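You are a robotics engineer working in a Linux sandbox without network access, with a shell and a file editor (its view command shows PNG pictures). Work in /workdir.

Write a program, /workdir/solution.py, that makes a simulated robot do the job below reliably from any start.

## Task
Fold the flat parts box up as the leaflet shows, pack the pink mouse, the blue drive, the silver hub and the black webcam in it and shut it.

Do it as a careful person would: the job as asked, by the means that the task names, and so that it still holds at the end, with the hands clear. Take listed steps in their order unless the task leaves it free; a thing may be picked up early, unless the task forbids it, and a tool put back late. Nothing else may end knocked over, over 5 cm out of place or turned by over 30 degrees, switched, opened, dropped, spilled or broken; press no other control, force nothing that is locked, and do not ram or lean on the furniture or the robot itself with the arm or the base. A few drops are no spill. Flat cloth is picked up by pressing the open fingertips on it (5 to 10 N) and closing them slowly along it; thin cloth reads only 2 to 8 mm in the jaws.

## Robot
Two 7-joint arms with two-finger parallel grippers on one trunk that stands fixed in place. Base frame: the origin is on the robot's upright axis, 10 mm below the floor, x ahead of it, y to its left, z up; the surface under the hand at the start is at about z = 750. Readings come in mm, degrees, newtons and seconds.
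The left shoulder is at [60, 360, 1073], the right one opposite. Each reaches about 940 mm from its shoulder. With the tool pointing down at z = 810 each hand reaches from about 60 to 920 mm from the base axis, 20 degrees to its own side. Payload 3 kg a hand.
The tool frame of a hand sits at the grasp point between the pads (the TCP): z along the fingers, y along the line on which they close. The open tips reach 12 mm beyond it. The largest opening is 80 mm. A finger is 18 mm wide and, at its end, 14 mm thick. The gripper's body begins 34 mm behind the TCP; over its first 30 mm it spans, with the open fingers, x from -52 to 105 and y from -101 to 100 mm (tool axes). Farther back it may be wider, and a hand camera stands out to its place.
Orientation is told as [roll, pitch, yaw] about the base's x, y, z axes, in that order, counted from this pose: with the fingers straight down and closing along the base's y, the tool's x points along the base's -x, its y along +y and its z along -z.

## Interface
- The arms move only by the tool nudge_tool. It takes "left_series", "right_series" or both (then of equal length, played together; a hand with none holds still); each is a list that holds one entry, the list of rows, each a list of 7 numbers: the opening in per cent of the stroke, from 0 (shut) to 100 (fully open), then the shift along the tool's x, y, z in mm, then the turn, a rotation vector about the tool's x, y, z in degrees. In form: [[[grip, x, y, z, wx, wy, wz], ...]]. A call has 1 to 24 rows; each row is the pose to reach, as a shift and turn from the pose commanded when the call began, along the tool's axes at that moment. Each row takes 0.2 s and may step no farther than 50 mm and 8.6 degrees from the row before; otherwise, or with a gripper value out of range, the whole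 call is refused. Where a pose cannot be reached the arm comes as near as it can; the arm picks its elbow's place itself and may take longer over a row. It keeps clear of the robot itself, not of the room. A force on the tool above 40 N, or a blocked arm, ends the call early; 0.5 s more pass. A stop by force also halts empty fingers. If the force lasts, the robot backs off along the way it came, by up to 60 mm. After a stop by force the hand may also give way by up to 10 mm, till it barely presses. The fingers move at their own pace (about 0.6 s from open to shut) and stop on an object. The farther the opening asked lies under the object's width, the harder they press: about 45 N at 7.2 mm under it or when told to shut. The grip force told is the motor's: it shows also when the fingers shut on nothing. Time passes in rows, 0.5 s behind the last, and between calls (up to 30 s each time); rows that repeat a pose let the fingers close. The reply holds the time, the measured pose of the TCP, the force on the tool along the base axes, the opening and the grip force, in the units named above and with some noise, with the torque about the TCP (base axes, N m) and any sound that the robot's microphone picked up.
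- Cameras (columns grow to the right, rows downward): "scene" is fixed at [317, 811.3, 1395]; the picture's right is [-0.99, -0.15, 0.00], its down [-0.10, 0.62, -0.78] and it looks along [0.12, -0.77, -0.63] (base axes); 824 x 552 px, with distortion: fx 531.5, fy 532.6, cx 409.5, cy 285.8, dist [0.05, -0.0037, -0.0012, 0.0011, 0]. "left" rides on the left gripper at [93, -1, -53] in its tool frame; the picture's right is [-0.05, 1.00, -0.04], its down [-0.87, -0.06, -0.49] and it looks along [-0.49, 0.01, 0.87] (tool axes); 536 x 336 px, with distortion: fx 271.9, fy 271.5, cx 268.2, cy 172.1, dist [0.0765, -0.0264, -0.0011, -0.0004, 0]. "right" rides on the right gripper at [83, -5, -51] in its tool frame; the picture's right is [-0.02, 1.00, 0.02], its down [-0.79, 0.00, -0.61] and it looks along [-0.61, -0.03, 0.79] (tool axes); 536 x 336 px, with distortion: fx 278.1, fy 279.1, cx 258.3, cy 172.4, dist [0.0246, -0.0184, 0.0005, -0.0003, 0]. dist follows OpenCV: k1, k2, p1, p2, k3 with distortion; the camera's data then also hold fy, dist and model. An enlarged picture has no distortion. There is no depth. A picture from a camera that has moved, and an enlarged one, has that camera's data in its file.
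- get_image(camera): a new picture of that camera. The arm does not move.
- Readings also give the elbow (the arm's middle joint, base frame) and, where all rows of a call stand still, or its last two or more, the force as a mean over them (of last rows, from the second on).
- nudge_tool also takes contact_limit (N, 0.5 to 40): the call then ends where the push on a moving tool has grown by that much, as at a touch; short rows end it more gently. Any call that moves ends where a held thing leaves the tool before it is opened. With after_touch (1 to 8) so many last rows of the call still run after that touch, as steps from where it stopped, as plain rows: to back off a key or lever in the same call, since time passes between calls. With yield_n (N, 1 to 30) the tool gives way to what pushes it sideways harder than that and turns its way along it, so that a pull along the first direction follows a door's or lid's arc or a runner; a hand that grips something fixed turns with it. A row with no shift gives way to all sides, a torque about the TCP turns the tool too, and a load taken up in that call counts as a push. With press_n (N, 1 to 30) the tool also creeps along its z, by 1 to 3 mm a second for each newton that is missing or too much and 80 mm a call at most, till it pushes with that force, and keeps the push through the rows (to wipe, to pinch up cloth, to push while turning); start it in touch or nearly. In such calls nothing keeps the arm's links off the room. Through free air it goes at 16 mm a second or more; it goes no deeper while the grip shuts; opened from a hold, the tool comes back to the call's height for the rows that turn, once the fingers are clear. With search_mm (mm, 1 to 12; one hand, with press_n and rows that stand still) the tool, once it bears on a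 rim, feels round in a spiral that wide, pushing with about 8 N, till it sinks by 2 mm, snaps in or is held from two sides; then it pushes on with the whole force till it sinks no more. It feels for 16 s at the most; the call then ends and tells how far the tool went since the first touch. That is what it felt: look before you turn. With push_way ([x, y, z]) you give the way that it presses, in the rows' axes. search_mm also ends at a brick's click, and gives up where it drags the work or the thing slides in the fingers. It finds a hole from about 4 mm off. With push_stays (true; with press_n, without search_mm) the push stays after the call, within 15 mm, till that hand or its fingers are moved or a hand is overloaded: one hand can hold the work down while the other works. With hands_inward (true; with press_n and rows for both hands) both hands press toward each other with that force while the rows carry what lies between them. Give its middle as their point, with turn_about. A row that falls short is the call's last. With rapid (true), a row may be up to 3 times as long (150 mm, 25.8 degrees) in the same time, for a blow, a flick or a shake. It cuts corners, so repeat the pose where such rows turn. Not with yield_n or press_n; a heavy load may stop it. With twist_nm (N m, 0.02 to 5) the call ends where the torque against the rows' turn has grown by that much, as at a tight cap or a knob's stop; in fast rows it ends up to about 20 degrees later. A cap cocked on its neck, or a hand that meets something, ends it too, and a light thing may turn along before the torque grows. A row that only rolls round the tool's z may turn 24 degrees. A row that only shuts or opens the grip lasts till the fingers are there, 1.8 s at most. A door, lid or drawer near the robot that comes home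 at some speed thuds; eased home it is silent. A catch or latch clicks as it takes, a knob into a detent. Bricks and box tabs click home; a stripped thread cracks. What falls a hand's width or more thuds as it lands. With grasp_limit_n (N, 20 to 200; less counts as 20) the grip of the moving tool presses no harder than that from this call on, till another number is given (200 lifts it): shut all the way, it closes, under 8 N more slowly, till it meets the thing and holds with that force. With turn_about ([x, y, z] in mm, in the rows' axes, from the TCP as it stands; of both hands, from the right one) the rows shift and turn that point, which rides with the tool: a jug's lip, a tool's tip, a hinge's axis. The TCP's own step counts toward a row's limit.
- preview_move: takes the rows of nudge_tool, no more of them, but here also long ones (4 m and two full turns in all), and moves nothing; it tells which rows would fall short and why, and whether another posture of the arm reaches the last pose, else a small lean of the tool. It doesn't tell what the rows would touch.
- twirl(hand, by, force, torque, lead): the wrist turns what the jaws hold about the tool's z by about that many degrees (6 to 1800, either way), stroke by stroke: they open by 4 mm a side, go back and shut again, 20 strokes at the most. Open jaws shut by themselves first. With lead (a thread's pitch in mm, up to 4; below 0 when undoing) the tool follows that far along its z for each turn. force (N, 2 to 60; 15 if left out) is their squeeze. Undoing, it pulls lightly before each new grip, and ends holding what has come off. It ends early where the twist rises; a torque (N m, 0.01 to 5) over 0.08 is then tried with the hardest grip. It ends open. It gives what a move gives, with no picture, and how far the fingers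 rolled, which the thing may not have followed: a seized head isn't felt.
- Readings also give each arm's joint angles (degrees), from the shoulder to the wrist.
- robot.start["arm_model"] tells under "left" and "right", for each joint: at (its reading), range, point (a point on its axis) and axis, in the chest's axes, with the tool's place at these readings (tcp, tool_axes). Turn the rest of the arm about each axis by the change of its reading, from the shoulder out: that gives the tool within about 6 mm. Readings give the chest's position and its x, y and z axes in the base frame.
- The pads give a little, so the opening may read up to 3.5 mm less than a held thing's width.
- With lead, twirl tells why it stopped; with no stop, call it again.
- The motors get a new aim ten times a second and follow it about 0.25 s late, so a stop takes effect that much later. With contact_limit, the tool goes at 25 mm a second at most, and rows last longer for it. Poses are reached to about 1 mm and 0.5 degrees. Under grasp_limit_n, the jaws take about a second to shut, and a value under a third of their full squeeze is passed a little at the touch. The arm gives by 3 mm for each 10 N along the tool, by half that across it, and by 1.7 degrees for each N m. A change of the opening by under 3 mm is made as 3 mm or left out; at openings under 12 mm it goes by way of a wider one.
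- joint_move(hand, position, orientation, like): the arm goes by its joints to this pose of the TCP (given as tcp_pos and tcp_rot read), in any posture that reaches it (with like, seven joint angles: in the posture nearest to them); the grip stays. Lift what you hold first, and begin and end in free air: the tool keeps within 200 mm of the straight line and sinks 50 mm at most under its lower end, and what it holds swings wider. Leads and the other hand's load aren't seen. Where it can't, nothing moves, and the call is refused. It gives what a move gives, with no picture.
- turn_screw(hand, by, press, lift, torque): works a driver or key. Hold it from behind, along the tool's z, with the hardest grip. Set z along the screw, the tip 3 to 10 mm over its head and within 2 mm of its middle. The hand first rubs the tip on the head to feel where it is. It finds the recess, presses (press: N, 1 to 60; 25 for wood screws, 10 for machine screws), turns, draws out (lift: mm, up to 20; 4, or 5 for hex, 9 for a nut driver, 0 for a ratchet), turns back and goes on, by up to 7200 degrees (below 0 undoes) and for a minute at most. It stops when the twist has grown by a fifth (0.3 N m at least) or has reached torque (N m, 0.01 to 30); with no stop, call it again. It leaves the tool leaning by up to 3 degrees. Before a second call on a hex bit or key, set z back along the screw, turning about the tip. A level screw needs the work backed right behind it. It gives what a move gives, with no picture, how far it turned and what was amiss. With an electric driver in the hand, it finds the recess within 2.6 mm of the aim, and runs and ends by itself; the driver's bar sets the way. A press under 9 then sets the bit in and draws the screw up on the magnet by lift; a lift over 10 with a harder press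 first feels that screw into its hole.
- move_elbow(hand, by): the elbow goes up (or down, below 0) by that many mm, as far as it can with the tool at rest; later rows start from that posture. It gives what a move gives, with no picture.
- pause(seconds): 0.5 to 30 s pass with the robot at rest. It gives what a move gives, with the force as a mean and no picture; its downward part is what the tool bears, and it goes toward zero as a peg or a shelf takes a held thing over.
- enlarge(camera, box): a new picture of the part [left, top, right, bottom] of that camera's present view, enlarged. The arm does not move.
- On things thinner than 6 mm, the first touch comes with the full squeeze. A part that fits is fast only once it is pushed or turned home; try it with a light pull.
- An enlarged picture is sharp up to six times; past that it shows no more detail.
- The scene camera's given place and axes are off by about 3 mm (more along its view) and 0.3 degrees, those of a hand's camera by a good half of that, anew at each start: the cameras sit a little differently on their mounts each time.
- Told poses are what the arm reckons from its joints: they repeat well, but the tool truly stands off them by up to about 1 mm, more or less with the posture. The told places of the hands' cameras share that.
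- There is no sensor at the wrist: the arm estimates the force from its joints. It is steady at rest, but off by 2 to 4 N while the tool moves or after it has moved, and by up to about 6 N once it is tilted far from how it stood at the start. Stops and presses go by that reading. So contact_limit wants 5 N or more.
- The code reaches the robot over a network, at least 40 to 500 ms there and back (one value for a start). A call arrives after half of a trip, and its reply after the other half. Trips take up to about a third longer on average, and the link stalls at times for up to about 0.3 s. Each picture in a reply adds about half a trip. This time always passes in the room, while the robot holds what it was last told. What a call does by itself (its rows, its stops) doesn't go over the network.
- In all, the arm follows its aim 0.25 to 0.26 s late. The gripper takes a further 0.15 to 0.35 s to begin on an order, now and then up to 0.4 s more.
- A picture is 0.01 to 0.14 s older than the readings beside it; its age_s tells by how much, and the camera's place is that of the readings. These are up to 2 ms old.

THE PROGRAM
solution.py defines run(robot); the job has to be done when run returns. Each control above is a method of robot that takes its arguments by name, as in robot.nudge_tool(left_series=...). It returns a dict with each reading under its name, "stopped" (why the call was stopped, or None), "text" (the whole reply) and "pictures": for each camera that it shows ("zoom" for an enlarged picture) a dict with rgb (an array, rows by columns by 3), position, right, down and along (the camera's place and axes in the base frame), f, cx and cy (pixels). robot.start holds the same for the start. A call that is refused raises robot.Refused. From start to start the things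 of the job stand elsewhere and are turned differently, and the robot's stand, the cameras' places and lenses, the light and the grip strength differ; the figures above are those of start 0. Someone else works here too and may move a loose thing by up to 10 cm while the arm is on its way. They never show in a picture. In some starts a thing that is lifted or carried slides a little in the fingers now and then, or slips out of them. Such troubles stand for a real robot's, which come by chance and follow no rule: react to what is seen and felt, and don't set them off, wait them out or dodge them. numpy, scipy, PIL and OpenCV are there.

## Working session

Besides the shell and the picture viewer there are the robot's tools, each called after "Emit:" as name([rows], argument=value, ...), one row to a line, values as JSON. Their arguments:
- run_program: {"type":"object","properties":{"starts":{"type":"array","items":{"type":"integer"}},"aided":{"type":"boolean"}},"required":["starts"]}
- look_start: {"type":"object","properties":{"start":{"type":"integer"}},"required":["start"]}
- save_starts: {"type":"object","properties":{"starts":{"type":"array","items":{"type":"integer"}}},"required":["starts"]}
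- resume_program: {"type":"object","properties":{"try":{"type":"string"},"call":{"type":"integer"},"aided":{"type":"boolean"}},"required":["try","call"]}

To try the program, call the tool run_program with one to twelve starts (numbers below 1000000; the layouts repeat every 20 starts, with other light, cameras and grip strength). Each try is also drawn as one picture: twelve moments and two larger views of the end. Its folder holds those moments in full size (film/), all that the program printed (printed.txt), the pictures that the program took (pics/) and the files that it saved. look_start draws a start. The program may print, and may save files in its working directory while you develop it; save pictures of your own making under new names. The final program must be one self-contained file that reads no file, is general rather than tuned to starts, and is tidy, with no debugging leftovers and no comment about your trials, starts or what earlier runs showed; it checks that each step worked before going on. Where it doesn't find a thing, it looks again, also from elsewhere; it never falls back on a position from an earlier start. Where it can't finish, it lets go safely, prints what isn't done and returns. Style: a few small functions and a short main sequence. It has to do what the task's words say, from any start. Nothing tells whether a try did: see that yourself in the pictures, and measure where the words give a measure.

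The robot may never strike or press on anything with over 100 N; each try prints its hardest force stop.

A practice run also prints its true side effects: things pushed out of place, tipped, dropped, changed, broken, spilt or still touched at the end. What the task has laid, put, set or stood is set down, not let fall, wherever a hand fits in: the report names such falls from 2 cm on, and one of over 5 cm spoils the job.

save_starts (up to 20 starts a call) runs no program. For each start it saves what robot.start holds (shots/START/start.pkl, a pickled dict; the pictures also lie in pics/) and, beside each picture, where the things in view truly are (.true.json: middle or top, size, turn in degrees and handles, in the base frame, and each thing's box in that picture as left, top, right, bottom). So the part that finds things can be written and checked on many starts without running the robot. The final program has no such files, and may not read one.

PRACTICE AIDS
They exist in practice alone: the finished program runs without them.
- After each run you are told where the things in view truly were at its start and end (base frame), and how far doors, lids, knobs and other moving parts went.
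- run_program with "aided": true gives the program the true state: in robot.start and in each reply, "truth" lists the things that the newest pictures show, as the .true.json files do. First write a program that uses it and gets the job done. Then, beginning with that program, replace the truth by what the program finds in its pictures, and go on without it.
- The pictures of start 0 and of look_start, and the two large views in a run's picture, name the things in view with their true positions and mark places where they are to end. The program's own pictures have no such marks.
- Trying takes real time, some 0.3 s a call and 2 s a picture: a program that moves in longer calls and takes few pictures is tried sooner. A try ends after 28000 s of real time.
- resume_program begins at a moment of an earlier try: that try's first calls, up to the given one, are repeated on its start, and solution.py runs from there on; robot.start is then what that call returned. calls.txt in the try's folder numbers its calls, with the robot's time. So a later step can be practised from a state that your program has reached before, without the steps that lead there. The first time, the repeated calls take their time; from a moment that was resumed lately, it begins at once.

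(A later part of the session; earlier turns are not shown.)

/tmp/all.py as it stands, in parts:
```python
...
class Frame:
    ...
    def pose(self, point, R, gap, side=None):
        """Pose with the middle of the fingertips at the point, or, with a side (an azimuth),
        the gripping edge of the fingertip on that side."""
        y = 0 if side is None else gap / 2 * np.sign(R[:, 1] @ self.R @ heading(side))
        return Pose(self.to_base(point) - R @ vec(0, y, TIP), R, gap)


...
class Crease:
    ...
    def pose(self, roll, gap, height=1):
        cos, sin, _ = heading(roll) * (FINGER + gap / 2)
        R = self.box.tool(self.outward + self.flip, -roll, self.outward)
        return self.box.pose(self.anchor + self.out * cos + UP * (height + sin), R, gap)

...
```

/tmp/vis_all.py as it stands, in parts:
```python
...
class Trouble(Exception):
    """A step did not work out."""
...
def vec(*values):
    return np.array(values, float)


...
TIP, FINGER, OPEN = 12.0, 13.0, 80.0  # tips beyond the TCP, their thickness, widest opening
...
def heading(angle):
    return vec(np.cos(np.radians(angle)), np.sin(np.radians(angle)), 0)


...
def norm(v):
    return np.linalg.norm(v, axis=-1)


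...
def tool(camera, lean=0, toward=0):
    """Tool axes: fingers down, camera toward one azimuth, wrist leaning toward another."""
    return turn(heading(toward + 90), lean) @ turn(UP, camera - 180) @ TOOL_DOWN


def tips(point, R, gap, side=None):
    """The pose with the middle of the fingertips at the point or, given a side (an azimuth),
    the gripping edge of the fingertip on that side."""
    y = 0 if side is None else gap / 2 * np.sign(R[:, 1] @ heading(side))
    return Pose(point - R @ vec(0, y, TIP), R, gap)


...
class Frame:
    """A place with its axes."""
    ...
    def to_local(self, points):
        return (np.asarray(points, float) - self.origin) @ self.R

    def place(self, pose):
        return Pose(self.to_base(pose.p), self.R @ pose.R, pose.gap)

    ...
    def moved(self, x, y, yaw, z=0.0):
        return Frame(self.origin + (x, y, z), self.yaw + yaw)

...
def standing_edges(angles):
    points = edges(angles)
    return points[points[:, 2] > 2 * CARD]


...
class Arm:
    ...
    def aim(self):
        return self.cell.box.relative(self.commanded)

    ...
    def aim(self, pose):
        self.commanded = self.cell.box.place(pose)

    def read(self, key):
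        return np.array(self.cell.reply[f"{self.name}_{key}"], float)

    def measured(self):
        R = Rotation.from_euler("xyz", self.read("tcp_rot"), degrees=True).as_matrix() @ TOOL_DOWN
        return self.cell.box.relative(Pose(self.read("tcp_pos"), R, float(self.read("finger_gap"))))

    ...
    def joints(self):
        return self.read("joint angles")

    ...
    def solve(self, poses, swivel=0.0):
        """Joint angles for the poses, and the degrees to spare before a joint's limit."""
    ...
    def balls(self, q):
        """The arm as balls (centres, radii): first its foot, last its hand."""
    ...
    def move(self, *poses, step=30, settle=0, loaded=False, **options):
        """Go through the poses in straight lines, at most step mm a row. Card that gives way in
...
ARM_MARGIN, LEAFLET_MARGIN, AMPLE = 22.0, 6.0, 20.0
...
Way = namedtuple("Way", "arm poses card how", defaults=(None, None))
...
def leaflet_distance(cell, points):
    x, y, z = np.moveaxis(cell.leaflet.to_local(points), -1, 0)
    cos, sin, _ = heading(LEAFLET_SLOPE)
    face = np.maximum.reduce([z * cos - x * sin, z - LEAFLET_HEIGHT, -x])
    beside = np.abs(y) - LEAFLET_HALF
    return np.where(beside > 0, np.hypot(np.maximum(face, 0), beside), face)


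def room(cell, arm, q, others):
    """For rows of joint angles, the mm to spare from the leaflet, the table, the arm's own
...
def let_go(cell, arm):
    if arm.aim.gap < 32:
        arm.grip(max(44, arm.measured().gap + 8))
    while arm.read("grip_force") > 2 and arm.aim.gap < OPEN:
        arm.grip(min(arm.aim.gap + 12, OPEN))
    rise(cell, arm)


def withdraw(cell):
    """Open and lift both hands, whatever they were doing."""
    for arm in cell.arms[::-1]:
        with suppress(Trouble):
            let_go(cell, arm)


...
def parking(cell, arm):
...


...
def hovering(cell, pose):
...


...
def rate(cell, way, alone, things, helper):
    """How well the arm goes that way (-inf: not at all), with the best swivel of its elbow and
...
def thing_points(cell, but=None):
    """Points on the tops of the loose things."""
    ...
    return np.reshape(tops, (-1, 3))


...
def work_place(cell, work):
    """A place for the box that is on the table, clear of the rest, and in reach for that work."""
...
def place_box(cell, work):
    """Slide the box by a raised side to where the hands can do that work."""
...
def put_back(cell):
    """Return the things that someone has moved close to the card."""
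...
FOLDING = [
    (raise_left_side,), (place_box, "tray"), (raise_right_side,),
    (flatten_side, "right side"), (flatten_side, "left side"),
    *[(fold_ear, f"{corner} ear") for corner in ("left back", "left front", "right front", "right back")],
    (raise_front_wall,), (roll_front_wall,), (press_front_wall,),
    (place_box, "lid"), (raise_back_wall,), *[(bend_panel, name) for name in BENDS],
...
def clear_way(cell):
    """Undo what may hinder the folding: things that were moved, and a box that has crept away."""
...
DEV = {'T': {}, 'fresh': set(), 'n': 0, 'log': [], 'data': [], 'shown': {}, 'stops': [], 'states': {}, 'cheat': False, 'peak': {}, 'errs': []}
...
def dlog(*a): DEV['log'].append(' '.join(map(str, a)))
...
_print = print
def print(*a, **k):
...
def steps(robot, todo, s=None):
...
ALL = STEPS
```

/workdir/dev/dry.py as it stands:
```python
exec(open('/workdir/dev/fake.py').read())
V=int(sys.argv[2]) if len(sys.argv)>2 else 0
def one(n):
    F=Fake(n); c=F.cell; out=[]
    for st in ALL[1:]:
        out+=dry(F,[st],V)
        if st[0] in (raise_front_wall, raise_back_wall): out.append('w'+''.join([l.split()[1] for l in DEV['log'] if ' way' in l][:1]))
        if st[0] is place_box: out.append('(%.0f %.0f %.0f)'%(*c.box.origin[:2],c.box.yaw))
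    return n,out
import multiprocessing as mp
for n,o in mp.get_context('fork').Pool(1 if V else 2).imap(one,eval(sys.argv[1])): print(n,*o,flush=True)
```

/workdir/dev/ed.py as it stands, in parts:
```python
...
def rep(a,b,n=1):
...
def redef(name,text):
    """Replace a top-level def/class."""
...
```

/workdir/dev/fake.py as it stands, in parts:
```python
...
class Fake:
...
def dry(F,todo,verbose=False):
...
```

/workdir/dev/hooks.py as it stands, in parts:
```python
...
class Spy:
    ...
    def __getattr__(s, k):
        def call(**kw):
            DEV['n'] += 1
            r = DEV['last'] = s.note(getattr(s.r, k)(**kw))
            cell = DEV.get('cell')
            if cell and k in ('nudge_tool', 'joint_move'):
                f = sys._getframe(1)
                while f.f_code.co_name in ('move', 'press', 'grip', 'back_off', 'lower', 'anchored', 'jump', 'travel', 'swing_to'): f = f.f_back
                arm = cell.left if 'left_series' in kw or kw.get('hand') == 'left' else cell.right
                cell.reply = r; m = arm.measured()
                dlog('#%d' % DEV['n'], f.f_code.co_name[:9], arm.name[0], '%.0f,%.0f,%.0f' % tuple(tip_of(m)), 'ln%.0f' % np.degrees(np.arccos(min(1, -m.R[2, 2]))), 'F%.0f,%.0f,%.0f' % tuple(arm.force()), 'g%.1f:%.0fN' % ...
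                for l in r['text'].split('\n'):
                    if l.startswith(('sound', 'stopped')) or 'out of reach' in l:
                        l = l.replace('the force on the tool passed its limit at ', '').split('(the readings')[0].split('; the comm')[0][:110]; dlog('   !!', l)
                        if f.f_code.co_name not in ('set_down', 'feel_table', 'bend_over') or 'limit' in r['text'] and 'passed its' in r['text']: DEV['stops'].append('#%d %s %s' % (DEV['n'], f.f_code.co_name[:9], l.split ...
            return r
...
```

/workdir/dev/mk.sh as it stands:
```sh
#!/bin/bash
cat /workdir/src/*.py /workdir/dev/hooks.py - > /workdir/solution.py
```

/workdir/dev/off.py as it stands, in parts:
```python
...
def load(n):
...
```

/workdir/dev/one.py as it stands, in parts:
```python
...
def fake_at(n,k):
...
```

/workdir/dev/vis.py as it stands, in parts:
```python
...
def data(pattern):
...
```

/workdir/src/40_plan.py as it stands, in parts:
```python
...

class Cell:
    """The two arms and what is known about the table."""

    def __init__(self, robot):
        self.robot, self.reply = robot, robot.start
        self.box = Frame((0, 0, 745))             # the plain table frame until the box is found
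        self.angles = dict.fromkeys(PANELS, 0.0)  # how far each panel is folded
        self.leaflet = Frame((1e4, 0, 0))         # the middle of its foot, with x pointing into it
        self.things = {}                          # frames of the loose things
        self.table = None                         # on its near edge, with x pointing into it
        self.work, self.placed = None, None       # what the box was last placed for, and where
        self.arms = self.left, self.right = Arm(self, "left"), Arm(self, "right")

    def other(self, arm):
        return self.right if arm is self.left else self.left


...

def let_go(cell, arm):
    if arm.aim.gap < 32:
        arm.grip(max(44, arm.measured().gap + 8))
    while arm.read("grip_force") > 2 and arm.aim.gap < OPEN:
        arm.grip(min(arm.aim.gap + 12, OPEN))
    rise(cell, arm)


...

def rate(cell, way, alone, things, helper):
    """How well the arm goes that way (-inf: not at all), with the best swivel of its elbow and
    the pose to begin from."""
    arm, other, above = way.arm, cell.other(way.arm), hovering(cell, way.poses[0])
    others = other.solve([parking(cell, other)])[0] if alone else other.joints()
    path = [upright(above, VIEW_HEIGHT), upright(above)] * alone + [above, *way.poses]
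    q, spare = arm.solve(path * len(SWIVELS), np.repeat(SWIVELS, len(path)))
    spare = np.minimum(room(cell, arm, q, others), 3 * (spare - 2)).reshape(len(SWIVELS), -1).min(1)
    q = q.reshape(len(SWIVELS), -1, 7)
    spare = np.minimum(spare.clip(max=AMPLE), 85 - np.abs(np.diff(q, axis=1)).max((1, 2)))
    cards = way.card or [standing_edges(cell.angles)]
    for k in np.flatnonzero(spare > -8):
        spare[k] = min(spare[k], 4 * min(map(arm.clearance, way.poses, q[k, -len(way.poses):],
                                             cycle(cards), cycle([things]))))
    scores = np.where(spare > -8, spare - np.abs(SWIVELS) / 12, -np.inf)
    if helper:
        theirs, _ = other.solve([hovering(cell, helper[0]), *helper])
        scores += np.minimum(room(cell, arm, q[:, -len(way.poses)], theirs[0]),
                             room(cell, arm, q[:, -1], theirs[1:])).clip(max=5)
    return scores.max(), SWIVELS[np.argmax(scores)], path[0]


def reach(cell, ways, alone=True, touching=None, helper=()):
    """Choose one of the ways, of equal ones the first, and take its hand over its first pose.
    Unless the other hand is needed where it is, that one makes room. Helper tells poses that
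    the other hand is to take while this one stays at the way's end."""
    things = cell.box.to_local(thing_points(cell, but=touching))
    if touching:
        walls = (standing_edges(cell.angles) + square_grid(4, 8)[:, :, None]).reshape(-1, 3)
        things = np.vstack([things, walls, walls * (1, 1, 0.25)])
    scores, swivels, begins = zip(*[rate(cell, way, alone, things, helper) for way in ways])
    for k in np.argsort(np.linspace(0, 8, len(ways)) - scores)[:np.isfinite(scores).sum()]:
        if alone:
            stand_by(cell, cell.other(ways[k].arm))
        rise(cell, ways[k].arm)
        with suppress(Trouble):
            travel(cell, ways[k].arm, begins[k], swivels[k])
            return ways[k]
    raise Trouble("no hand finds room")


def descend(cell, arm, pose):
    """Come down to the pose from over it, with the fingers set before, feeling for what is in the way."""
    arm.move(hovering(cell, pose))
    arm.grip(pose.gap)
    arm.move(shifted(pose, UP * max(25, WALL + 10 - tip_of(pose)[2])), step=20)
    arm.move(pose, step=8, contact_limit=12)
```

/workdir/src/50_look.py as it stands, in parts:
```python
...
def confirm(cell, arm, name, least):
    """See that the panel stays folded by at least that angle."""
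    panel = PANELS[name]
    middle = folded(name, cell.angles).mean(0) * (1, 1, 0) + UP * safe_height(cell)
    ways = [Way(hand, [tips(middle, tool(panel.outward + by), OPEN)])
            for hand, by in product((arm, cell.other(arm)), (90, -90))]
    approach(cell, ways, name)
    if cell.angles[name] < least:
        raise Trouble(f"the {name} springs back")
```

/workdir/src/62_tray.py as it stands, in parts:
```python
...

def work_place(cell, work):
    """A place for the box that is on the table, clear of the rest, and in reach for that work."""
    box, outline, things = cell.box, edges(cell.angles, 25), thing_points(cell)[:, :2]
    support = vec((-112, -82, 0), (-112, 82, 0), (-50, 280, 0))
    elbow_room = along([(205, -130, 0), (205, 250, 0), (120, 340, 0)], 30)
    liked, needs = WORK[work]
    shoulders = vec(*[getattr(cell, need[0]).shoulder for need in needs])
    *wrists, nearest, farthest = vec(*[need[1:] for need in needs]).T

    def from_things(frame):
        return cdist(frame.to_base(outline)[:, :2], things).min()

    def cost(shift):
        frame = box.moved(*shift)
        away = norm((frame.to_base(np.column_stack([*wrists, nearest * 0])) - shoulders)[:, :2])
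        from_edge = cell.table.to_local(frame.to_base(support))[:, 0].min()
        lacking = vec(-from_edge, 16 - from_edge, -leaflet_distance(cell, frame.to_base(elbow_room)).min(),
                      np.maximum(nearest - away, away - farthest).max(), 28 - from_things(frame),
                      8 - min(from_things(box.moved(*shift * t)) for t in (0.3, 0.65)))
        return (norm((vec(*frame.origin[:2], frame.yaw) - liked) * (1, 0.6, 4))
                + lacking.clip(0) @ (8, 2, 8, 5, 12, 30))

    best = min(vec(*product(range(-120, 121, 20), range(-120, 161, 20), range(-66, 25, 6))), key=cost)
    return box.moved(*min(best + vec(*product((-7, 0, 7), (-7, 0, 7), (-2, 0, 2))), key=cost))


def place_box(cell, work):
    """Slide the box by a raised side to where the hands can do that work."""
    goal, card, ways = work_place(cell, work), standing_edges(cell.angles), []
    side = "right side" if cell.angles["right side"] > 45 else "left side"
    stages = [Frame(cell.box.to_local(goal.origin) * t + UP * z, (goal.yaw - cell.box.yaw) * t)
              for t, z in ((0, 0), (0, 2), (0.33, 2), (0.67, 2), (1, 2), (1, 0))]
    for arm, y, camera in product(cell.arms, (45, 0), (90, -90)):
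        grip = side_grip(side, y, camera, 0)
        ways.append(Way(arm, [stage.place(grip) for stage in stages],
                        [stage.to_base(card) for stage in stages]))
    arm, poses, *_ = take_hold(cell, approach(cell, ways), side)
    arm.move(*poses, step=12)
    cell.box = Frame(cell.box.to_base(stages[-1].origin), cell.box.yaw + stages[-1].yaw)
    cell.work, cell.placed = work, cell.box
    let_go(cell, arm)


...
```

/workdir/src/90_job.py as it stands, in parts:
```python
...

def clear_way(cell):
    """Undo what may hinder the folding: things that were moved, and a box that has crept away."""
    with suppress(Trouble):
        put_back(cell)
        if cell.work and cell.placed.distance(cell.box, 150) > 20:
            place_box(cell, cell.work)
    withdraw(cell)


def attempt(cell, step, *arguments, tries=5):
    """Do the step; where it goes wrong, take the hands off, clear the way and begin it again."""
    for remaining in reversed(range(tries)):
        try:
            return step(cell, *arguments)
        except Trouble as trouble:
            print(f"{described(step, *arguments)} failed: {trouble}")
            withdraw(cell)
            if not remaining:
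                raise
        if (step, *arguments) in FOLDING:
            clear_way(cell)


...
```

```bash
cd /workdir && export OMP_NUM_THREADS=1 && cp -r src old/src_125 && python3 - <<'E'
exec(open('dev/ed.py').read())
rep('''class Cell:
''','''class NoRoom(Trouble):
    """None of the ways can be gone; held is the other hand's pose if that has to stay."""

    def __init__(self, ways, held):
        super().__init__("no hand finds room")
        self.ways, self.held = ways, held

    def cured_at(self, cell, box):
        """Whether one of the ways could be gone if the box stood there."""
        real, cell.box = cell.box, box
        staying = self.held and cell.other(self.ways[0].arm).solve([self.held])[0]
        cured = any(rate(cell, way, staying, box.to_local(thing_points(cell)))[0] > -8 for way in self.ways)
        cell.box = real
        return cured


class Cell:
''')
rep('''        self.work, self.placed = None, None       # what the box was last placed for, and where
''','''        self.work = None                          # what the box was last placed for
''')
rep('''    cell.work, cell.placed = work, cell.box
''','''    cell.work = work
''')
rep('''def rate(cell, way, alone, things, helper):
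    """How well the arm goes that way (-inf: not at all), with the best swivel of its elbow and
    the pose to begin from."""
    arm, other, above = way.arm, cell.other(way.arm), hovering(cell, way.poses[0])
    others = other.solve([parking(cell, other)])[0] if alone else other.joints()
''','''def rate(cell, way, staying, things, helper=()):
    """How well the arm goes that way (-inf: not at all), with the best swivel of its elbow and
    the pose to begin from. Staying tells the other arm's joints, unless that one makes room."""
    arm, other, above, alone = way.arm, cell.other(way.arm), hovering(cell, way.poses[0]), staying is None
    others = other.solve([parking(cell, other)])[0] if alone else staying
''')
rep('''    scores, swivels, begins = zip(*[rate(cell, way, alone, things, helper) for way in ways])
''','''    other = cell.other(ways[0].arm)
    held, staying = (None, None) if alone else (other.measured(), other.joints())
    scores, swivels, begins = zip(*[rate(cell, way, staying, things, helper) for way in ways])
''')
rep('raise Trouble("no hand finds room")','raise NoRoom(ways, held)')
rep('''def work_place(cell, work):
    """A place for the box that is on the table, clear of the rest, and in reach for that work."""''','''def work_places(cell, work):
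    """Places for the box that are on the table, clear of the rest, and in reach for that work,
    the best first."""''')
rep('''    return box.moved(*min(best + vec(*product((-7, 0, 7), (-7, 0, 7), (-2, 0, 2))), key=cost))
''','''    around = best + vec(*product(range(-2, 3), repeat=3)) * (8, 8, 2)
    return [box.moved(*shift) for shift in sorted(around, key=cost)]
''')
rep('''def place_box(cell, work):
    """Slide the box by a raised side to where the hands can do that work."""
    goal, card, ways = work_place(cell, work), standing_edges(cell.angles), []
''','''def place_box(cell, work, lack=None):
    """Slide the box by a raised side to where the hands can do that work and, if they lacked
    room, where they have it to spare."""
    def will_do(place):
        return not lack or all(lack.cured_at(cell, place.moved(x, y, 0)) for x, y in product((5, -5), repeat=2))

    places, card, ways = work_places(cell, work), standing_edges(cell.angles), []
    goal = next(filter(will_do, places), places[0])
''')
redef('clear_way','''def clear_way(cell, trouble):
    """Undo what may hinder the folding: things that were moved, and a box that stands too tight."""
    with suppress(Trouble):
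        put_back(cell)
        if cell.work and isinstance(trouble, NoRoom):
            place_box(cell, cell.work, trouble)
    withdraw(cell)''')
rep('''        if (step, *arguments) in FOLDING:
            clear_way(cell)
''','''            if (step, *arguments) in FOLDING:
                clear_way(cell, trouble)
''')
rep('''    ways = [Way(hand, [tips(middle, tool(panel.outward + by), OPEN)])
            for hand, by in product((arm, cell.other(arm)), (90, -90))]
''','''    ways = [Way(hand, [tips(middle + back * heading(camera), tool(camera), OPEN)])
            for back, hand, camera in product((0, 60), (arm, cell.other(arm)), panel.outward + vec(90, -90))]
''')
E
cat > dev/pert.py <<'E'
"""pert.py "[layouts]" : dry runs with the box off its planned place"""
exec(open('/workdir/dev/fake.py').read())
_ni=NoRoom.__init__
def ni(s,*a): _ni(s,*a); DEV['lack']=s
NoRoom.__init__=ni
def one(a):
    n,d=a; F=Fake(n); c=F.cell; out=[]; at=lambda:'(%.0f %.0f %.0f)'%(*c.box.origin[:2],c.box.yaw)
    for st in ALL[1:]:
        A=dict(c.angles); o=dry(F,[st],0); out+=o
        if o and o[0].endswith('room') and st in FOLDING:
            c.angles=A; t=time.time(); place_box(c,c.work,DEV['lack']); out+=['->'+at()+'%.0fs'%(time.time()-t),*dry(F,[st],0)]
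        if st[0] is place_box: out.append(at()); c.box=c.box.moved(*d)
    return n,d,out
import multiprocessing as mp
L=eval(sys.argv[1])
for n,d,o in mp.get_context('fork').Pool(2).imap(one,L if isinstance(L[0],tuple) else list(product(L,[(9,8,-2),(9,-8,2),(-9,-8,-2),(9,8,2),(-9,8,2)]))):
    if len(o)>2 or d==(9,8,-2): _print(n,d,*o,flush=True)
E
timeout 570 python3 dev/pert.py "[(4,(9,8,-2)),(4,(9,8,2)),(12,(-9,-8,-2)),(12,(-9,8,2)),(18,(9,8,2)),(9,(9,8,-2)),(9,(-9,-8,-2)),(9,(0,0,0)),(18,(25,0,6))]"
```

```text
4 (9, 8, -2) (638 220 -12) (615 128 -0) bp:rw/bend_pa!room ->(612 124 -0)4s
4 (9, 8, 2) (638 220 -12) fe:rfe/fold_ea!room ->(635 220 -12)4s (615 128 -0)
12 (-9, -8, -2) (441 311 13) (400 347 -5) bp:f/bend_pa-20
12 (-9, 8, 2) (441 311 13) (400 351 -5) bp:f/bend_pa-17
9 (9, 8, -2) (456 242 9) fe:rbe/fold_ea!room ->(445 270 5)4s (433 294 -9)
9 (-9, -8, -2) (456 242 9) fe:lbe/fold_ea!room ->(463 274 7)26s (431 290 -9)
18 (25, 0, 6) (463 301 13) fe:rfe/fold_ea!room ->(468 281 13)4s (448 265 -9)
```

```bash
cd /workdir && export OMP_NUM_THREADS=1 && cat > /tmp/a.py <<'E'
import sys; sys.argv=sys.argv[:1]
exec(open('/workdir/dev/one.py').read())
def room(cell, arm, q, others):
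    (centres, radii), (theirs, their_radii) = arm.balls(q), cell.other(arm).balls(others)
    apart = np.min([(cdist(centres.reshape(-1, 3), balls) - their_radii).min(1) for balls in theirs], 0)
    spare = [leaflet_distance(cell, centres) - radii - LEAFLET_MARGIN,
             2 * (centres[:, 3:22, 2] - radii[3:22] - cell.box.origin[2]),
             apart.reshape(len(centres), -1) - radii - ARM_MARGIN]
    spare += [norm(centres[:, 15:] - centres[:, [k]]) - radii[15:] - radii[k] - 10 for k in range(5)]
    if sys._getframe(1).f_code.co_name=='nudge_tool' and min(p.min() for p in spare)<-6: _print([(round(p.min()),int(p.min(0).argmin())) for p in spare])
    return np.min([part.min(1) for part in spare], 0)
for n,k,b in ((12,17,(391,339,-7)),(14,6,(469,192,6)),(9,10,(465,234,11))):
    F=fake_at(n,k); F.cell.box=Frame((*b[:2],F.cell.box.origin[2]),b[2]); F.loud=1; _print(dry(F,[ALL[k]],0),[l.strip() for l in DEV['log'] if ' way' in l])
E
python3 /tmp/a.py | uniq | cut -c1-220
```

```text
[(165, 37), (215, 18), (-22, 15), (177, 0), (172, 1), (171, 2), (245, 2), (160, 2)]
   left bend_panel dry -22 [107. 108. 109. 110. 100.  70.  27.  -5. -22.  14.  59.  79.] [ -0. 283.  38.] [-42.  22.   5. 143.   7.  20. -51.] 
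['bp:f/bend_pa-22'] ['way 0 of 2', 'way 0 of 4', 'way 0 of 8']
   left descend fold_ear -5 [13. -5.] [-146.   78.   66.] [ -18.   -1.   39.  169.   48.   27. -109.] 
[(234, 31), (228, 18), (-12, 15), (99, 17), (106, 12), (117, 12), (90, 2), (161, 2)]
   left descend fold_ear -12 [-10. -12.] [-146.   78.   35.] [ -19.   10.   39.  167.   48.   17. -111.] 
[(157, 31), (228, 18), (-6, 15), (99, 17), (107, 12), (120, 2), (98, 2), (166, 2)]
   left fold_ear dry -6 [-6.  8. 26. 41. 50. 53. 48. 38. 22.  4. -4. 14.] [-67.  57.  35.] [-14.  16.  29. 155.  29.  22. -98.] 
['fe:lbe/descend-12'] ['way 0 of 4', 'way 6 of 15', 'way 2 of 8']
   left raise_front_wall dry -3 [27. 37. 46. 52. 34. 21.  8. -3.] [101. -29. 139.] [ 37.  21. -18. 123. -17.  51. -46.] 
[(90, 32), (231, 18), (-11, 15), (382, 2), (377, 2), (369, 2), (403, 2), (358, 2)]
   right back_off raise_front_wall -11 [-11.  -8.   2.] [  20. -203.   69.] [ 14.  36.  25. 119.  20.  19. -86.] 
   left raise_front_wall dry 2 [ 2. 30. 53. 61. 54. 46. 37. 27.] [101.  59.  36.] [ -19.   30.   20.  133.   60.   25. -137.] 
['rfw/raise_f-11'] ['way 0 of 8', 'way 1 of 9', 'way 0 of 8']
```

```bash
cd /workdir && dev/lg 125 127 185 194; dev/lg 124 116 157 165;  for f in runs/125_*; do awk '/^=====/{p=($2=="flatten_side"&&$3=="ls")} p&&/flatten_s r/{split($4,a,","); printf "%s ",a[3]} END{print ""}' $f/log.txt; done; dev/lg 125 132 43 50;  dev/lg 125 134 50 57; sed -n '/===== raise_left/,/RETRY/p' runs/125_start127/log.txt | grep rub_edge | cut -c1-140
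```

```text
#185 descend r -159,-45,2 ln0 F-1,-2,1 g24.2:0N  
#186 flatten_s r -84,-46,35 ln0 F-4,-1,0 g24.2:0N  box+2,+0,+1.4 ls=128
#187 flatten_s r -80,-45,31 ln0 F-4,-1,2 g24.2:0N  box+2,+0,+1.4 lbe=-1 ls=135
#188 flatten_s r -73,-44,25 ln0 F-10,-9,24 g23.9:0N  box+3,+0,+1.4 lbe=-20 lfe=-20 ls=147
#189 flatten_s r -73,-44,25 ln0 F-2,-3,11 g23.9:0N  box+3,+0,+1.4 lbe=-25 lfe=-25
#190 flatten_s r -71,-44,21 ln0 F-10,-10,24 g23.9:0N  box+3,+0,+1.4 lbe=-42 lfe=-42 ls=153
#191 flatten_s r -71,-44,20 ln0 F-1,-3,9 g23.9:0N  box+3,+0,+1.4 lbe=-52 lfe=-51
#192 flatten_s r -69,-44,18 ln0 F-4,-2,4 g24.2:0N  box+3,+0,+1.4 lbe=-64 lfe=-64 ls=158
   !! stopped in row 5 (right hand): 44 N 
RETRY flatten side: left side failed: the right arm stopped in row 5 (right hand): the force on the tool passed its limit at 44 N (the readi
#193 let_go r -69,-42,19 ln1 F-3,-1,4 g44.3:0N  box+3,+0,+1.4
#194 rise r -69,-44,107 ln0 F-2,-2,-2 g44.0:0N  box+2,+1,+0.4 lbe=-32 lfe=-32 ls=92
#157 flatten_s r -84,-45,35 ln0 F-2,-0,2 g23.7:0N  box+2,-2,+1.1 ls=128
#158 flatten_s r -79,-45,31 ln0 F-2,-4,5 g23.3:0N  box+2,-1,+1.1 lbe=-1 ls=136
#159 flatten_s r -73,-44,25 ln0 F-9,-9,25 g23.3:0N oF7,4,2 box+2,+0,+1.1 lbe=-21 lfe=-21 ls=147
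#160 flatten_s r -73,-44,25 ln0 F-0,-1,11 g23.5:0N oF6,3,2 box+3,-1,+1.1 lbe=-26 lfe=-26
#161 flatten_s r -71,-44,21 ln0 F-7,-8,25 g23.5:0N oF7,4,2 box+2,+0,+1.1 lbe=-44 lfe=-43 ls=153
#162 flatten_s r -71,-44,20 ln0 F0,-2,12 g23.5:0N  box+2,+0,+1.1 lbe=-52 lfe=-51
#163 flatten_s r -69,-44,19 ln1 F-1,-2,4 g23.7:0N  box+2,+0,+1.1 lbe=-64 lfe=-64 ls=158
   !! stopped in row 5 (right hand): 42 N 
RETRY flatten side: left side failed: the right arm stopped in row 5 (right hand): the force on the tool passed its limit at 42 N (the readi
#164 let_go r -69,-44,20 ln1 F-1,-3,2 g31.5:0N  box+2,+0,+1.1 lbe=-59 lfe=-59 ls=156
#165 rise r -68,-44,106 ln0 F-2,-1,-2 g31.7:0N  box+1,+0,+0.1 lfe=-31 ls=91
35 31 25 25 20 19 16 54 
35 31 25 24 20 19 16 55 
35 30 24 24 20 19 17 54 
35 31 25 25 21 21 17 56 
35 31 25 25 21 20 16 52 
35 31 25 25 21 20 18 35 29 18 59 
35 31 25 26 22 22 17 55 
35 31 25 25 21 20 17 55 
35 31 25 25 21 20 17 54 
35 31 25 24 20 19 17 54 
36 31 25 25 22 22 17 56 
35 31 25 25 21 21 17 54 
#43 descend r -210,-52,63 ln0 F-0,0,1 g13.6:0N oF-6,-2,22 
#44 descend r -209,-52,39 ln0 F1,1,0 g13.6:0N oF-6,-2,22 
#45 rub_edge_ r -171,-11,1 ln1 F1,0,4 g13.6:0N oF-5,-2,21 
#46 rub_edge_ r -167,-12,1 ln1 F-5,-0,4 g12.9:0N oF-5,-2,21 
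#47 rub_edge_ r -163,-12,1 ln1 F-13,-2,7 g11.9:0N oF-1,-0,21 box+3,+1,+0.4
#48 rub_edge_ r -162,-13,1 ln1 F1,2,0 g13.6:0N  box+7,+1,+0.4
   !! stopped in row 3 (left hand): 40 N 
RETRY raise left side failed: the right arm stopped in row 3 (left hand): the force on the tool passed its limit at 40 N (the readings are f
#49 let_go r -161,-13,1 ln1 F2,1,1 g43.8:0N  box+21,+3,+1.4
#50 rise r -162,-13,109 ln1 F0,1,-1 g43.8:0N  box+21,+3,+1.4
#50 descend r -209,-52,110 ln0 F0,0,2 g13.5:0N oF-4,-1,21 
#51 descend r -209,-52,64 ln0 F-1,-0,2 g13.5:0N oF-4,-1,21 
#52 descend r -209,-52,40 ln0 F-0,0,1 g13.5:0N oF-3,-1,21 
#53 rub_edge_ r -170,-12,1 ln1 F-1,-2,5 g13.5:0N oF-3,-1,21 
#54 rub_edge_ r -166,-12,1 ln1 F-6,-2,4 g12.9:0N oF-3,-1,21 
#55 rub_edge_ r -163,-13,1 ln1 F-2,0,3 g13.5:0N  box+4,+0,-0.2
   !! stopped in row 4 (left hand): 40 N 
RETRY raise left side failed: the right arm stopped in row 4 (left hand): the force on the tool passed its limit at 40 N (the readings are f
#56 let_go r -164,-12,1 ln1 F1,-2,3 g43.9:1N  box+19,+3,+0.8
#57 rise r -164,-12,110 ln1 F-2,1,0 g43.6:0N  box+19,+3,+0.8
#44 rub_edge_ r -171,-12,-0 ln1 F-0,-2,1 g13.9:0N oF-9,-1,22 box+1,+1,+0.2
#45 rub_edge_ r -166,-11,-0 ln1 F-3,-0,-1 g13.6:0N oF-8,-1,22 box+1,+1,+0.2
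#46 rub_edge_ r -166,-12,-0 ln2 F-14,-1,2 g12.1:0N oF-7,-2,21 box+1,+1,+0.2
#47 rub_edge_ r -159,-13,9 ln0 F-5,-1,-4 g13.3:0N oF-2,-1,24 box+5,+1,+0.2 ls=13
#48 rub_edge_ r -186,-52,52 ln0 F0,-2,0 g13.9:0N oF-2,-1,22 box+5,+1,+0.2 ls=3
```

```bash
cd /workdir && python3 - <<'E'
exec(open('dev/ed.py').read())
rep('''    arm.move(pose, step=8, contact_limit=12)
''','''    with suppress(Trouble):
        arm.move(pose, step=8, contact_limit=12)
    if norm(arm.aim.p - pose.p) > 4:
        raise Trouble(f"something is in the {arm.name} hand's way")
''')
rep('''def let_go(cell, arm):
    if arm.aim.gap < 32:''','''def let_go(cell, arm):
    """Open the fingers if something may be between them, and lift them."""
    if arm.aim.gap < 13:''')
E
grep -h -i -o ".\{0,40\}\(thud\|sound\|click\|heard\).\{0,60\}" runs/*/printed.txt runs/*/log.txt | sort | uniq -c | sort -rn | head; head -c 600 runs/125_start120/calls.txt; grep -h "press_front\|bend_panel\|shut" runs/125_start12[0-3]/summary.txt | sed 's/ e[^ ]* / /' | cut -c1-80; python3 - <<'E'
import pickle
D=pickle.load(open('/workdir/runs/125_start128/data.pkl','rb'))[0]
for k,v in D[-1]['T'].items():
    if k in('flat parts box','inner wall','wall top','lid','flap','pink mouse','inside'): print(k,v)
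print(D[-1]['reply'].keys())
E
```

```text
1 1.6 s nudge_tool
2 2.7 s nudge_tool
3 5.3 s joint_move
4 6.8 s joint_move
5 6.9 s get_image
6 9.4 s joint_move
7 12.4 s joint_move
8 12.6 s get_image
9 16.7 s joint_move
10 19.6 s nudge_tool
11 22.8 s nudge_tool
12 26.5 s nudge_tool
13 29.1 s nudge_tool
14 32.4 s joint_move
15 32.5 s get_image
16 35.5 s joint_move
17 35.6 s get_image
18 39.1 s joint_move
19 39.3 s get_image
20 42.4 s joint_move
21 42.6 s get_image
22 46.7 s joint_move
23 49.8 s joint_move
24 50.0 s get_image
25 53.4 s joint_move
26 53.6 s get_image
27 56.7 s joint_move
28 56.9 s get_image
29 68.2 s joint_move
30 68.4 s get_i@414 press_front_ iw=90 wt=89 
@490 bend_panel rw rw=40 
@521 bend_panel lw lw=41 
@552 bend_panel f bw=7 f=56 
@737 shut bw=87 f=84 lbe=89 l=95 
@431 press_front_ iw=90 wt=89 
@477 bend_panel rw rw=41 
@508 bend_panel lw lw=41 
@539 bend_panel f bw=8 f=56 
@705 shut bw=87 f=84 l=95 
@369 press_front_ iw=90 wt=89 
@415 bend_panel rw rw=40 
@445 bend_panel lw lw=40 
@476 bend_panel f bw=8 f=55 
@640 shut bw=87 f=84 l=95 
@373 press_front_ iw=90 wt=90 
@419 bend_panel rw rw=40 
@448 bend_panel lw lw=41 
@478 bend_panel f bw=8 f=56 
@644 shut bw=87 f=84 lbe=89 l=95 
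flat parts box {'name': 'flat parts box', 'centre': [512.0, 194.0, 740.0], 'size': [203.0, 163.0, 3.0], 'yaw': -11.0, 'tilt': 0, 'foot_top_z': [738.0, 741.0]}
pink mouse {'name': 'pink mouse', 'centre': [457.0, 188.0, 758.0], 'size': [52.0, 89.0, 32.0], 'yaw': 33.0, 'tilt': 0, 'foot_top_z': [741.0, 774.0]}
inside {'name': 'flat parts box inside', 'top': [512.0, 195.0, 741.0], 'size': [176.0, 126.0], 'yaw': -11.0}
wall top {'name': 'flat parts box wall top', 'centre': [496.0, 117.0, 785.0], 'moves': 'turns', 'axis': [-0.98, 0.2, 0.0], 'pivot': [496.0, 113.0, 785.0], 'now': 84.1, 'shut_open': [90.0, 0.0]}
inner wall {'name': 'flat parts box inner wall', 'centre': [497.0, 121.0, 764.0], 'handles': [[497.0, 121.0, 749.0]], 'moves': 'turns', 'axis': [-0.98, 0.2, 0.0], 'pivot': [497.0, 120.0, 786.0], 'now': 95.0, 'shut_open': [90.0, 0.0]}
lid {'name': 'flat parts box lid', 'centre': [513.0, 201.0, 782.0], 'moves': 'turns', 'axis': [0.98, -0.2, 0.0], 'pivot': [529.0, 276.0, 785.0], 'now': 95.1, 'shut_open': [90.0, 0.0]}
flap {'name': 'flat parts box lid flap', 'centre': [498.0, 125.0, 760.0], 'handles': [[498.0, 124.0, 749.0]], 'moves': 'turns', 'axis': [0.98, -0.2, 0.0], 'pivot': [498.0, 126.0, 778.0], 'now': 84.4, 'shut_open': [90.0, 0.0]}
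dict_keys(['stopped', 'clock', 'left_tcp_pos', 'left_tcp_rot', 'left_contact_force', 'left_mean force', 'left_ft_torque', 'left_finger_gap', 'left_grip_force', 'left_joint angles', 'left_elbow', 'right_tcp_pos', 'right_tcp_rot', 'right_contact_force', 'right_mean force', 'right_ft_torque', 'right_finger_gap', 'right_grip_force', 'right_joint angles', 'right_elbow', "left joints allow a turn about the tool's z of", 'chest position', 'chest axes'])
```

```bash
cd /workdir && export OMP_NUM_THREADS=1 && python3 - <<'E'
exec(open('dev/ed.py').read())
rep('''            cell = DEV.get('cell')
''','''            cell = DEV.get('cell')
            for w in re.findall(r'(?i).{0,30}(?:sound|click|thud|microph|heard).{0,40}', r['text']): dlog('   ))', w); DEV['stops'].append('#%d SND %s' % (DEV['n'], w))
''')
E
dev/mk.sh <<'E'
def run(robot): steps(robot, ALL)
E
timeout 570 python3 dev/dry.py "range(20)"
```

```text
0 (466 222 -5) w0 (486 214 -17) w0
1 (532 152 -3) w0 (532 144 -13) w0
2 (558 125 -5) rfw/raise_f-11 w0 (550 109 -9) w0
3 (528 151 -2) w0 (532 151 -12) w0
4 (638 220 -12) w4 (618 136 2) w0
5 (526 205 -3) w0 (534 141 -13) w0
6 (529 217 -1) w0 (537 153 -11) w0
7 (485 196 4) w0 (465 260 -4) w0
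8 (513 160 -2) w0 (505 184 -10) w0
9 (456 242 9) w0 (436 306 -5) w0
10 (515 221 1) w0 (535 149 -11) w0
11 (531 210 -2) w0 (511 150 -8) w0
12 (441 311 13) w0 (409 363 -1) w0
13 (528 193 -2) w0 (516 153 -8) w0
14 (460 200 4) w0 (440 304 -4) w0
15 (556 213 -2) w0 (548 137 -6) w0
16 (522 203 -0) rfw/raise_f-16 w0 (510 135 -4) w0
17 (528 148 -3) w0 (532 148 -13) w0
18 (463 301 13) w0 (443 241 -11) w0
19 (519 253 -1) w0 (515 173 -3) w0
```

```bash
cd /workdir && export OMP_NUM_THREADS=1 && sed -i 's/^for n,k,b in .*/for n,k,b in ((16,10,(522,203,0)),(2,10,(558,125,-5))):/' /tmp/a.py && python3 /tmp/a.py | uniq | cut -c1-200; dev/lg 125 122 $(grep raise_front runs/125_start122/summary.txt | cut -d' ' -f1 | tr -d @) 400 | grep "raise_fro \|hold_down" | head -5
```

```text
[(49, 36), (205, 18), (-15, 15), (360, 12), (373, 2), (363, 2), (358, 2), (367, 2)]
   left raise_front_wall dry -15 [ 49.  62.  74.  62.  43.  26.   6. -15.] [102. -29. 139.] [ 37.  28. -15. 110. -18.  54. -55.] 
[(167, 32), (241, 18), (-8, 15), (380, 2), (372, 2), (361, 2), (385, 2), (353, 2)]
   right back_off raise_front_wall -8 [-8. -8. -2.] [  20. -202.   69.] [ 19.  32.  17. 122.  16.  19. -72.] 
   left raise_front_wall dry -2 [-2. 24. 49. 73. 86. 74. 62. 49.] [102.  59.  36.] [ -13.   36.   18.  119.   43.   33. -126.] 
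['rfw/raise_f-15'] ['way 0 of 8', 'way 4 of 9', 'way 0 of 8']
[(91, 36), (205, 18), (-6, 15), (407, 2), (409, 2), (407, 2), (393, 1), (444, 2)]
   left raise_front_wall dry -6 [ 91. 102.  89.  67.  47.  28.  11.  -6.] [101. -29. 139.] [ 24.  38.   6.  93. -28.  63. -50.] 
[(166, 32), (231, 18), (-11, 15), (346, 2), (337, 2), (328, 2), (366, 2), (311, 2)]
   right back_off raise_front_wall -11 [-11.  -9.   1.] [  20. -203.   69.] [ -2.  32.  30. 128.  23.  13. -84.] 
   left raise_front_wall dry 1 [  1.  32.  60.  87. 113. 112. 102.  91.] [101.  59.  36.] [ -23.   50.   36.  109.   11.   29. -102.] 
['rfw/raise_f-11'] ['way 0 of 8', 'way 1 of 9', 'way 0 of 8']
#311 hold_down r 20,-118,7 ln23 F-3,-3,14 g13.8:0N  
#312 raise_fro l 102,-23,129 ln23 F5,7,1 g3.0:25N oF-3,-3,13 box+1,-35,-0.4 TILT54 bw=-1 fw=50 wt=4
#313 raise_fro r 20,-198,51 ln23 F1,-0,-0 g13.8:0N  box+0,-38,-0.4 TILT53 fw=48
#314 raise_fro l 102,53,26 ln32 F1,0,3 g3.0:25N  TILT1 bw=1 fw=23 wt=1
```

Emit:
run_program(starts=[144,149,156,145,146,151,155,157,159,150,154,152], aided=true)

```text
start 144: the program ran to its end; ended at 1329 s after 729 calls; force stops 0; side effects: none; picture: runs/126_start144/film.png
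truly, at the start (base frame, mm): flat parts box middle [688.0, 201.0, 740.0], turned -8.0 degrees; pink mouse middle [567.0, -206.0, 755.0], turned 26.0 degrees; flat parts box inside top [688.0, 202.0, 742.0], turned -8.0 degrees; blue drive middle [813.0, -132.0, 747.0], turned 157.0 degrees; silver hub middle [558.0, -102.0, 748.0], turned -19.0 degrees; black webcam middle [678.0, -19.0, 751.0], turned -13.0 degrees; flat parts box left back ear middle [580.0, 321.0, 740.0], turned to 0.0 degrees (shut 90.0, open 0.0); flat parts box left side middle [565.0, 218.0, 740.0], turned to 0.0 degrees (shut 90.0, open 0.0); flat parts box left lid wing middle [604.0, 421.0, 740.0], turned to 0.0 degrees (shut 90.0, open 0.0); flat parts box back wall middle [703.0, 304.0, 740.0], turned to -0.0 degrees (shut 90.0, open 0.0); flat parts box left front ear middle [550.0, 112.0, 740.0], turned to -0.0 degrees (shut 90.0, open 0.0); flat parts box lid middle [717.0, 402.0, 740.0], turned to 0.0 degrees (shut 90.0, open 0.0); flat parts box front wall middle [673.0, 97.0, 740.0], turned to -0.0 degrees (shut 90.0, open 0.0); flat parts box wall top middle [669.0, 72.0, 740.0], turned to -0.0 degrees (shut 90.0, open 0.0); flat parts box inner wall middle [666.0, 47.0, 740.0], turned to 0.0 degrees (shut 90.0, open 0.0); flat parts box lid flap middle [730.0, 495.0, 740.0], turned to 0.0 degrees (shut 90.0, open 0.0)
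truly, at the end (base frame, mm): flat parts box inside top [616.0, 141.0, 742.0], turned 1.0 degrees; flat parts box left back ear middle [539.0, 217.0, 763.0], turned to 89.4 degrees (shut 90.0, open 0.0); flat parts box back wall middle [615.0, 222.0, 763.0], turned to 87.4 degrees (shut 90.0, open 0.0)
truly, parts that move: flat parts box left back ear turns from 90 (shut) to 0 (open) degrees: 0 at the start, -48.1 to 152.9 on the way, 89.4 at the end; flat parts box left side turns from 90 (shut) to 0 (open) degrees: 0 at the start, 0 to 154.9 on the way, 89.6 at the end; flat parts box left lid wing turns from 90 (shut) to 0 (open) degrees: 0 at the start, 0 to 171.7 on the way, 93.6 at the end; flat parts box back wall turns from 90 (shut) to 0 (open) degrees: -0 at the start, -1.3 to 90.6 on the way, 87.4 at the end; flat parts box left front ear turns from 90 (shut) to 0 (open) degrees: -0 at the start, -47.7 to 167.9 on the way, 89.6 at the end; flat parts box lid turns from 90 (shut) to 0 (open) degrees: 0 at the start, -2.5 to 95.1 on the way, 95.1 at the end; flat parts box front wall turns from 90 (shut) to 0 (open) degrees: -0 at the start, -0 to 90.7 on the way, 89.4 at the end; flat parts box wall top turns from 90 (shut) to 0 (open) degrees: -0 at the start, -0 to 98.5 on the way, 86.6 at the end
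@309 roll_front_w fw=89 iw=98 rfe=90 wt=81 e1 #348 SND heard: click, click 
@553 pack pm epm(-2,-0,-88),2,pm>16(-0,-0,89),pm(-0,-0,89),2,pm(-0,-1,-90) #564 carry slip R(pink mouse is not in the fingers) 
@611 pack sh esh(-2,-1,-1),1,pm(1,1,-90),bd(4,2,1),sh>46(0,0,1),sh(0,0,1),0,pm(1,1,-90),bd(4,0,1),sh(0,2,1) #622 carry slip R(silver hub is not in the fingers) 
@670 shut bw=87 f=84 l=95 e3,shut87+92/1.00 
@729 end

start 149: the program ran to its end; ended at 1269 s after 744 calls; force stops 0; side effects: none; picture: runs/126_start149/film.png
truly, at the start (base frame, mm): flat parts box middle [434.0, 261.0, 733.0], turned 21.0 degrees; pink mouse middle [483.0, -56.0, 747.0], turned 158.0 degrees; flat parts box inside top [434.0, 263.0, 734.0], turned 21.0 degrees; blue drive middle [576.0, -207.0, 739.0], turned -40.0 degrees; silver hub middle [363.0, -105.0, 740.0], turned 102.0 degrees; black webcam middle [345.0, 20.0, 745.0], turned 89.0 degrees; flat parts box right back ear middle [513.0, 402.0, 733.0], turned to 0.0 degrees (shut 90.0, open 0.0); flat parts box right side middle [550.0, 306.0, 733.0], turned to 0.0 degrees (shut 90.0, open 0.0); flat parts box right lid wing middle [468.0, 495.0, 733.0], turned to 0.0 degrees (shut 90.0, open 0.0); flat parts box back wall middle [397.0, 359.0, 733.0], turned to -0.0 degrees (shut 90.0, open 0.0); flat parts box right front ear middle [588.0, 206.0, 733.0], turned to -0.0 degrees (shut 90.0, open 0.0); flat parts box lid middle [362.0, 451.0, 733.0], turned to -0.0 degrees (shut 90.0, open 0.0); box leaflet middle [775.0, 163.0, 864.0], turned -82.0 degrees; flat parts box front wall middle [471.0, 164.0, 733.0], turned to -0.0 degrees (shut 90.0, open 0.0); flat parts box wall top middle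 [481.0, 140.0, 733.0], turned to -0.0 degrees (shut 90.0, open 0.0); flat parts box inner wall middle [490.0, 116.0, 733.0], turned to 0.0 degrees (shut 90.0, open 0.0)
truly, at the end (base frame, mm): flat parts box inside top [436.0, 260.0, 734.0], turned -9.0 degrees; flat parts box back wall middle [449.0, 340.0, 755.0], turned to 87.4 degrees (shut 90.0, open 0.0); flat parts box left back ear middle [373.0, 348.0, 755.0], turned to 89.4 degrees (shut 90.0, open 0.0); flat parts box lid middle [437.0, 265.0, 774.0], turned to 95.1 degrees (shut 90.0, open 0.0); flat parts box left lid wing middle [341.0, 278.0, 757.0], turned to 92.9 degrees (shut 90.0, open 0.0); flat parts box left side middle [335.0, 274.0, 755.0], turned to 90.3 degrees (shut 90.0, open 0.0); flat parts box right side middle [536.0, 242.0, 755.0], turned to 90.2 degrees (shut 90.0, open 0.0); flat parts box wall top middle [423.0, 181.0, 778.0], turned to 86.3 degrees (shut 90.0, open 0.0); flat parts box lid flap middle [424.0, 189.0, 753.0], turned to 84.5 degrees (shut 90.0, open 0.0); flat parts box inner wall middle [423.0, 184.0, 756.0], turned to 92.8 degrees (shut 90.0, open 0.0); flat parts box front wall middle [422.0, 177.0, 755.0], turned to 89.4 degrees (shut 90.0, open 0.0)
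truly, parts that move: flat parts box right back ear turns from 90 (shut) to 0 (open) degrees: 0 at the start, -76.2 to 169.7 on the way, 89.4 at the end; flat parts box right side turns from 90 (shut) to 0 (open) degrees: 0 at the start, 0 to 162.4 on the way, 90.2 at the end; flat parts box right lid wing turns from 90 (shut) to 0 (open) degrees: 0 at the start, 0 to 169.9 on the way, 92.8 at the end; flat parts box back wall turns from 90 (shut) to 0 (open) degrees: -0 at the start, -1.4 to 90.6 on the way, 87.4 at the end; flat parts box right front ear turns from 90 (shut) to 0 (open) degrees: -0 at the start, -76 to 151.3 on the way, 89.6 at the end; flat parts box lid turns from 90 (shut) to 0 (open) degrees: -0 at the start, -2.3 to 95.1 on the way, 95.1 at the end; flat parts box front wall turns from 90 (shut) to 0 (open) degrees: -0 at the start, -0.8 to 90.7 on the way, 89.4 at the end; flat parts box wall top turns from 90 (shut) to 0 (open) degrees: -0 at the start, -0 to 98.3 on the way, 86.3 at the end
@28 raise_left_s ls=67 e2,1 R(ound no way there; nothing moved) 
@256 fold_ear rbe ls=90 rbe=89 rs=76 e1,3,0,2 R(no hand finds room) 
@346 roll_front_w fw=89 iw=98 rfe=90 wt=81 e2 #385 SND heard: click, click 
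@645 pack bw ebw(-2,-1,-1),1,pm(-4,1,-85),bd(-0,3,2),sh(1,2,-1),bw>20(-1,-1,1),bw(-1,-1,1),2,pm(-2,-0,-85),bd(-0,3,2),sh(1,2,-1),bw>6(-5,5,-1) #655 carry slip R(ack webcam is not in the fingers) 
@684 shut bw=87 f=84 lbe=89 l=95 e2,shut86+92/1.00 
@744 end

start 156: the program ran to its end; ended at 1488 s after 760 calls; force stops 0; side effects: none; picture: runs/126_start156/film.png
truly, at the start (base frame, mm): flat parts box middle [560.0, 222.0, 746.0], turned 36.0 degrees; pink mouse middle [633.0, -204.0, 759.0], turned -68.0 degrees; flat parts box inside top [559.0, 223.0, 747.0], turned 36.0 degrees; blue drive middle [522.0, -35.0, 753.0], turned -16.0 degrees; silver hub middle [666.0, -88.0, 754.0], turned 84.0 degrees; black webcam middle [490.0, -149.0, 757.0], turned -169.0 degrees; flat parts box left back ear middle [399.0, 234.0, 746.0], turned to 0.0 degrees (shut 90.0, open 0.0); flat parts box back wall middle [500.0, 307.0, 746.0], turned to -0.0 degrees (shut 90.0, open 0.0); flat parts box left side middle [459.0, 150.0, 746.0], turned to 0.0 degrees (shut 90.0, open 0.0); flat parts box left lid wing middle [347.0, 323.0, 746.0], turned to 0.0 degrees (shut 90.0, open 0.0); flat parts box lid middle [442.0, 387.0, 746.0], turned to 0.0 degrees (shut 90.0, open 0.0); flat parts box left front ear middle [521.0, 63.0, 746.0], turned to -0.0 degrees (shut 90.0, open 0.0); flat parts box front wall middle [621.0, 137.0, 746.0], turned to -0.0 degrees (shut 90.0, open 0.0); flat parts box right back ear middle [601.0, 378.0, 746.0], turned to 0.0 degrees (shut 90.0, open 0.0); flat parts box right side middle [661.0, 294.0, 746.0], turned to 0.0 degrees (shut 90.0, open 0.0); flat parts box wall top middle [636.0, 116.0, 746.0],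 turned to -0.0 degrees (shut 90.0, open 0.0)
truly, at the end (base frame, mm): flat parts box inside top [509.0, 136.0, 747.0], turned -6.0 degrees; flat parts box back wall middle [518.0, 217.0, 769.0], turned to 87.4 degrees (shut 90.0, open 0.0)
truly, parts that move: flat parts box left back ear turns from 90 (shut) to 0 (open) degrees: 0 at the start, -72.1 to 151.5 on the way, 89.4 at the end; flat parts box back wall turns from 90 (shut) to 0 (open) degrees: -0 at the start, -1.3 to 90.6 on the way, 87.4 at the end; flat parts box left side turns from 90 (shut) to 0 (open) degrees: 0 at the start, 0 to 160.4 on the way, 90.3 at the end; flat parts box left lid wing turns from 90 (shut) to 0 (open) degrees: 0 at the start, 0 to 170.2 on the way, 93.8 at the end; flat parts box lid turns from 90 (shut) to 0 (open) degrees: 0 at the start, -2.3 to 95.1 on the way, 95.1 at the end; flat parts box left front ear turns from 90 (shut) to 0 (open) degrees: -0 at the start, -69 to 170.6 on the way, 89.6 at the end; flat parts box front wall turns from 90 (shut) to 0 (open) degrees: -0 at the start, -0.5 to 90.7 on the way, 89.4 at the end; flat parts box right back ear turns from 90 (shut) to 0 (open) degrees: 0 at the start, -77.6 to 169.6 on the way, 89.4 at the end
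@316 roll_front_w fw=90 iw=99 rfe=90 wt=80 e2 #348 rock_home slip #358 SND heard: click, click 
@580 pack bd ebd>60(7,-1,-1),bd(2,-3,-1),1,pm(-1,-1,89),bd>14(1,-1,1),1,pm(-1,-1,89),bd>26(2,-2,1),1,pm(-1,-1,89),bd>26(1,-1,0),bd(1,-1,0),1,pm(2,-1,-88),bd(-1,4,3) #595 drag_clea touch R(no hand finds room) #614 drag_clea touch R(no hand finds room) #633 drag_clea touch R(no hand finds room) R(the blue drive is not in the box) 
@701 shut bw=87 f=84 l=95 e1,shut87+92/1.00 
@760 end

start 145: the program ran to its end; ended at 1326 s after 721 calls; force stops 0; side effects: none; picture: runs/126_start145/film.png
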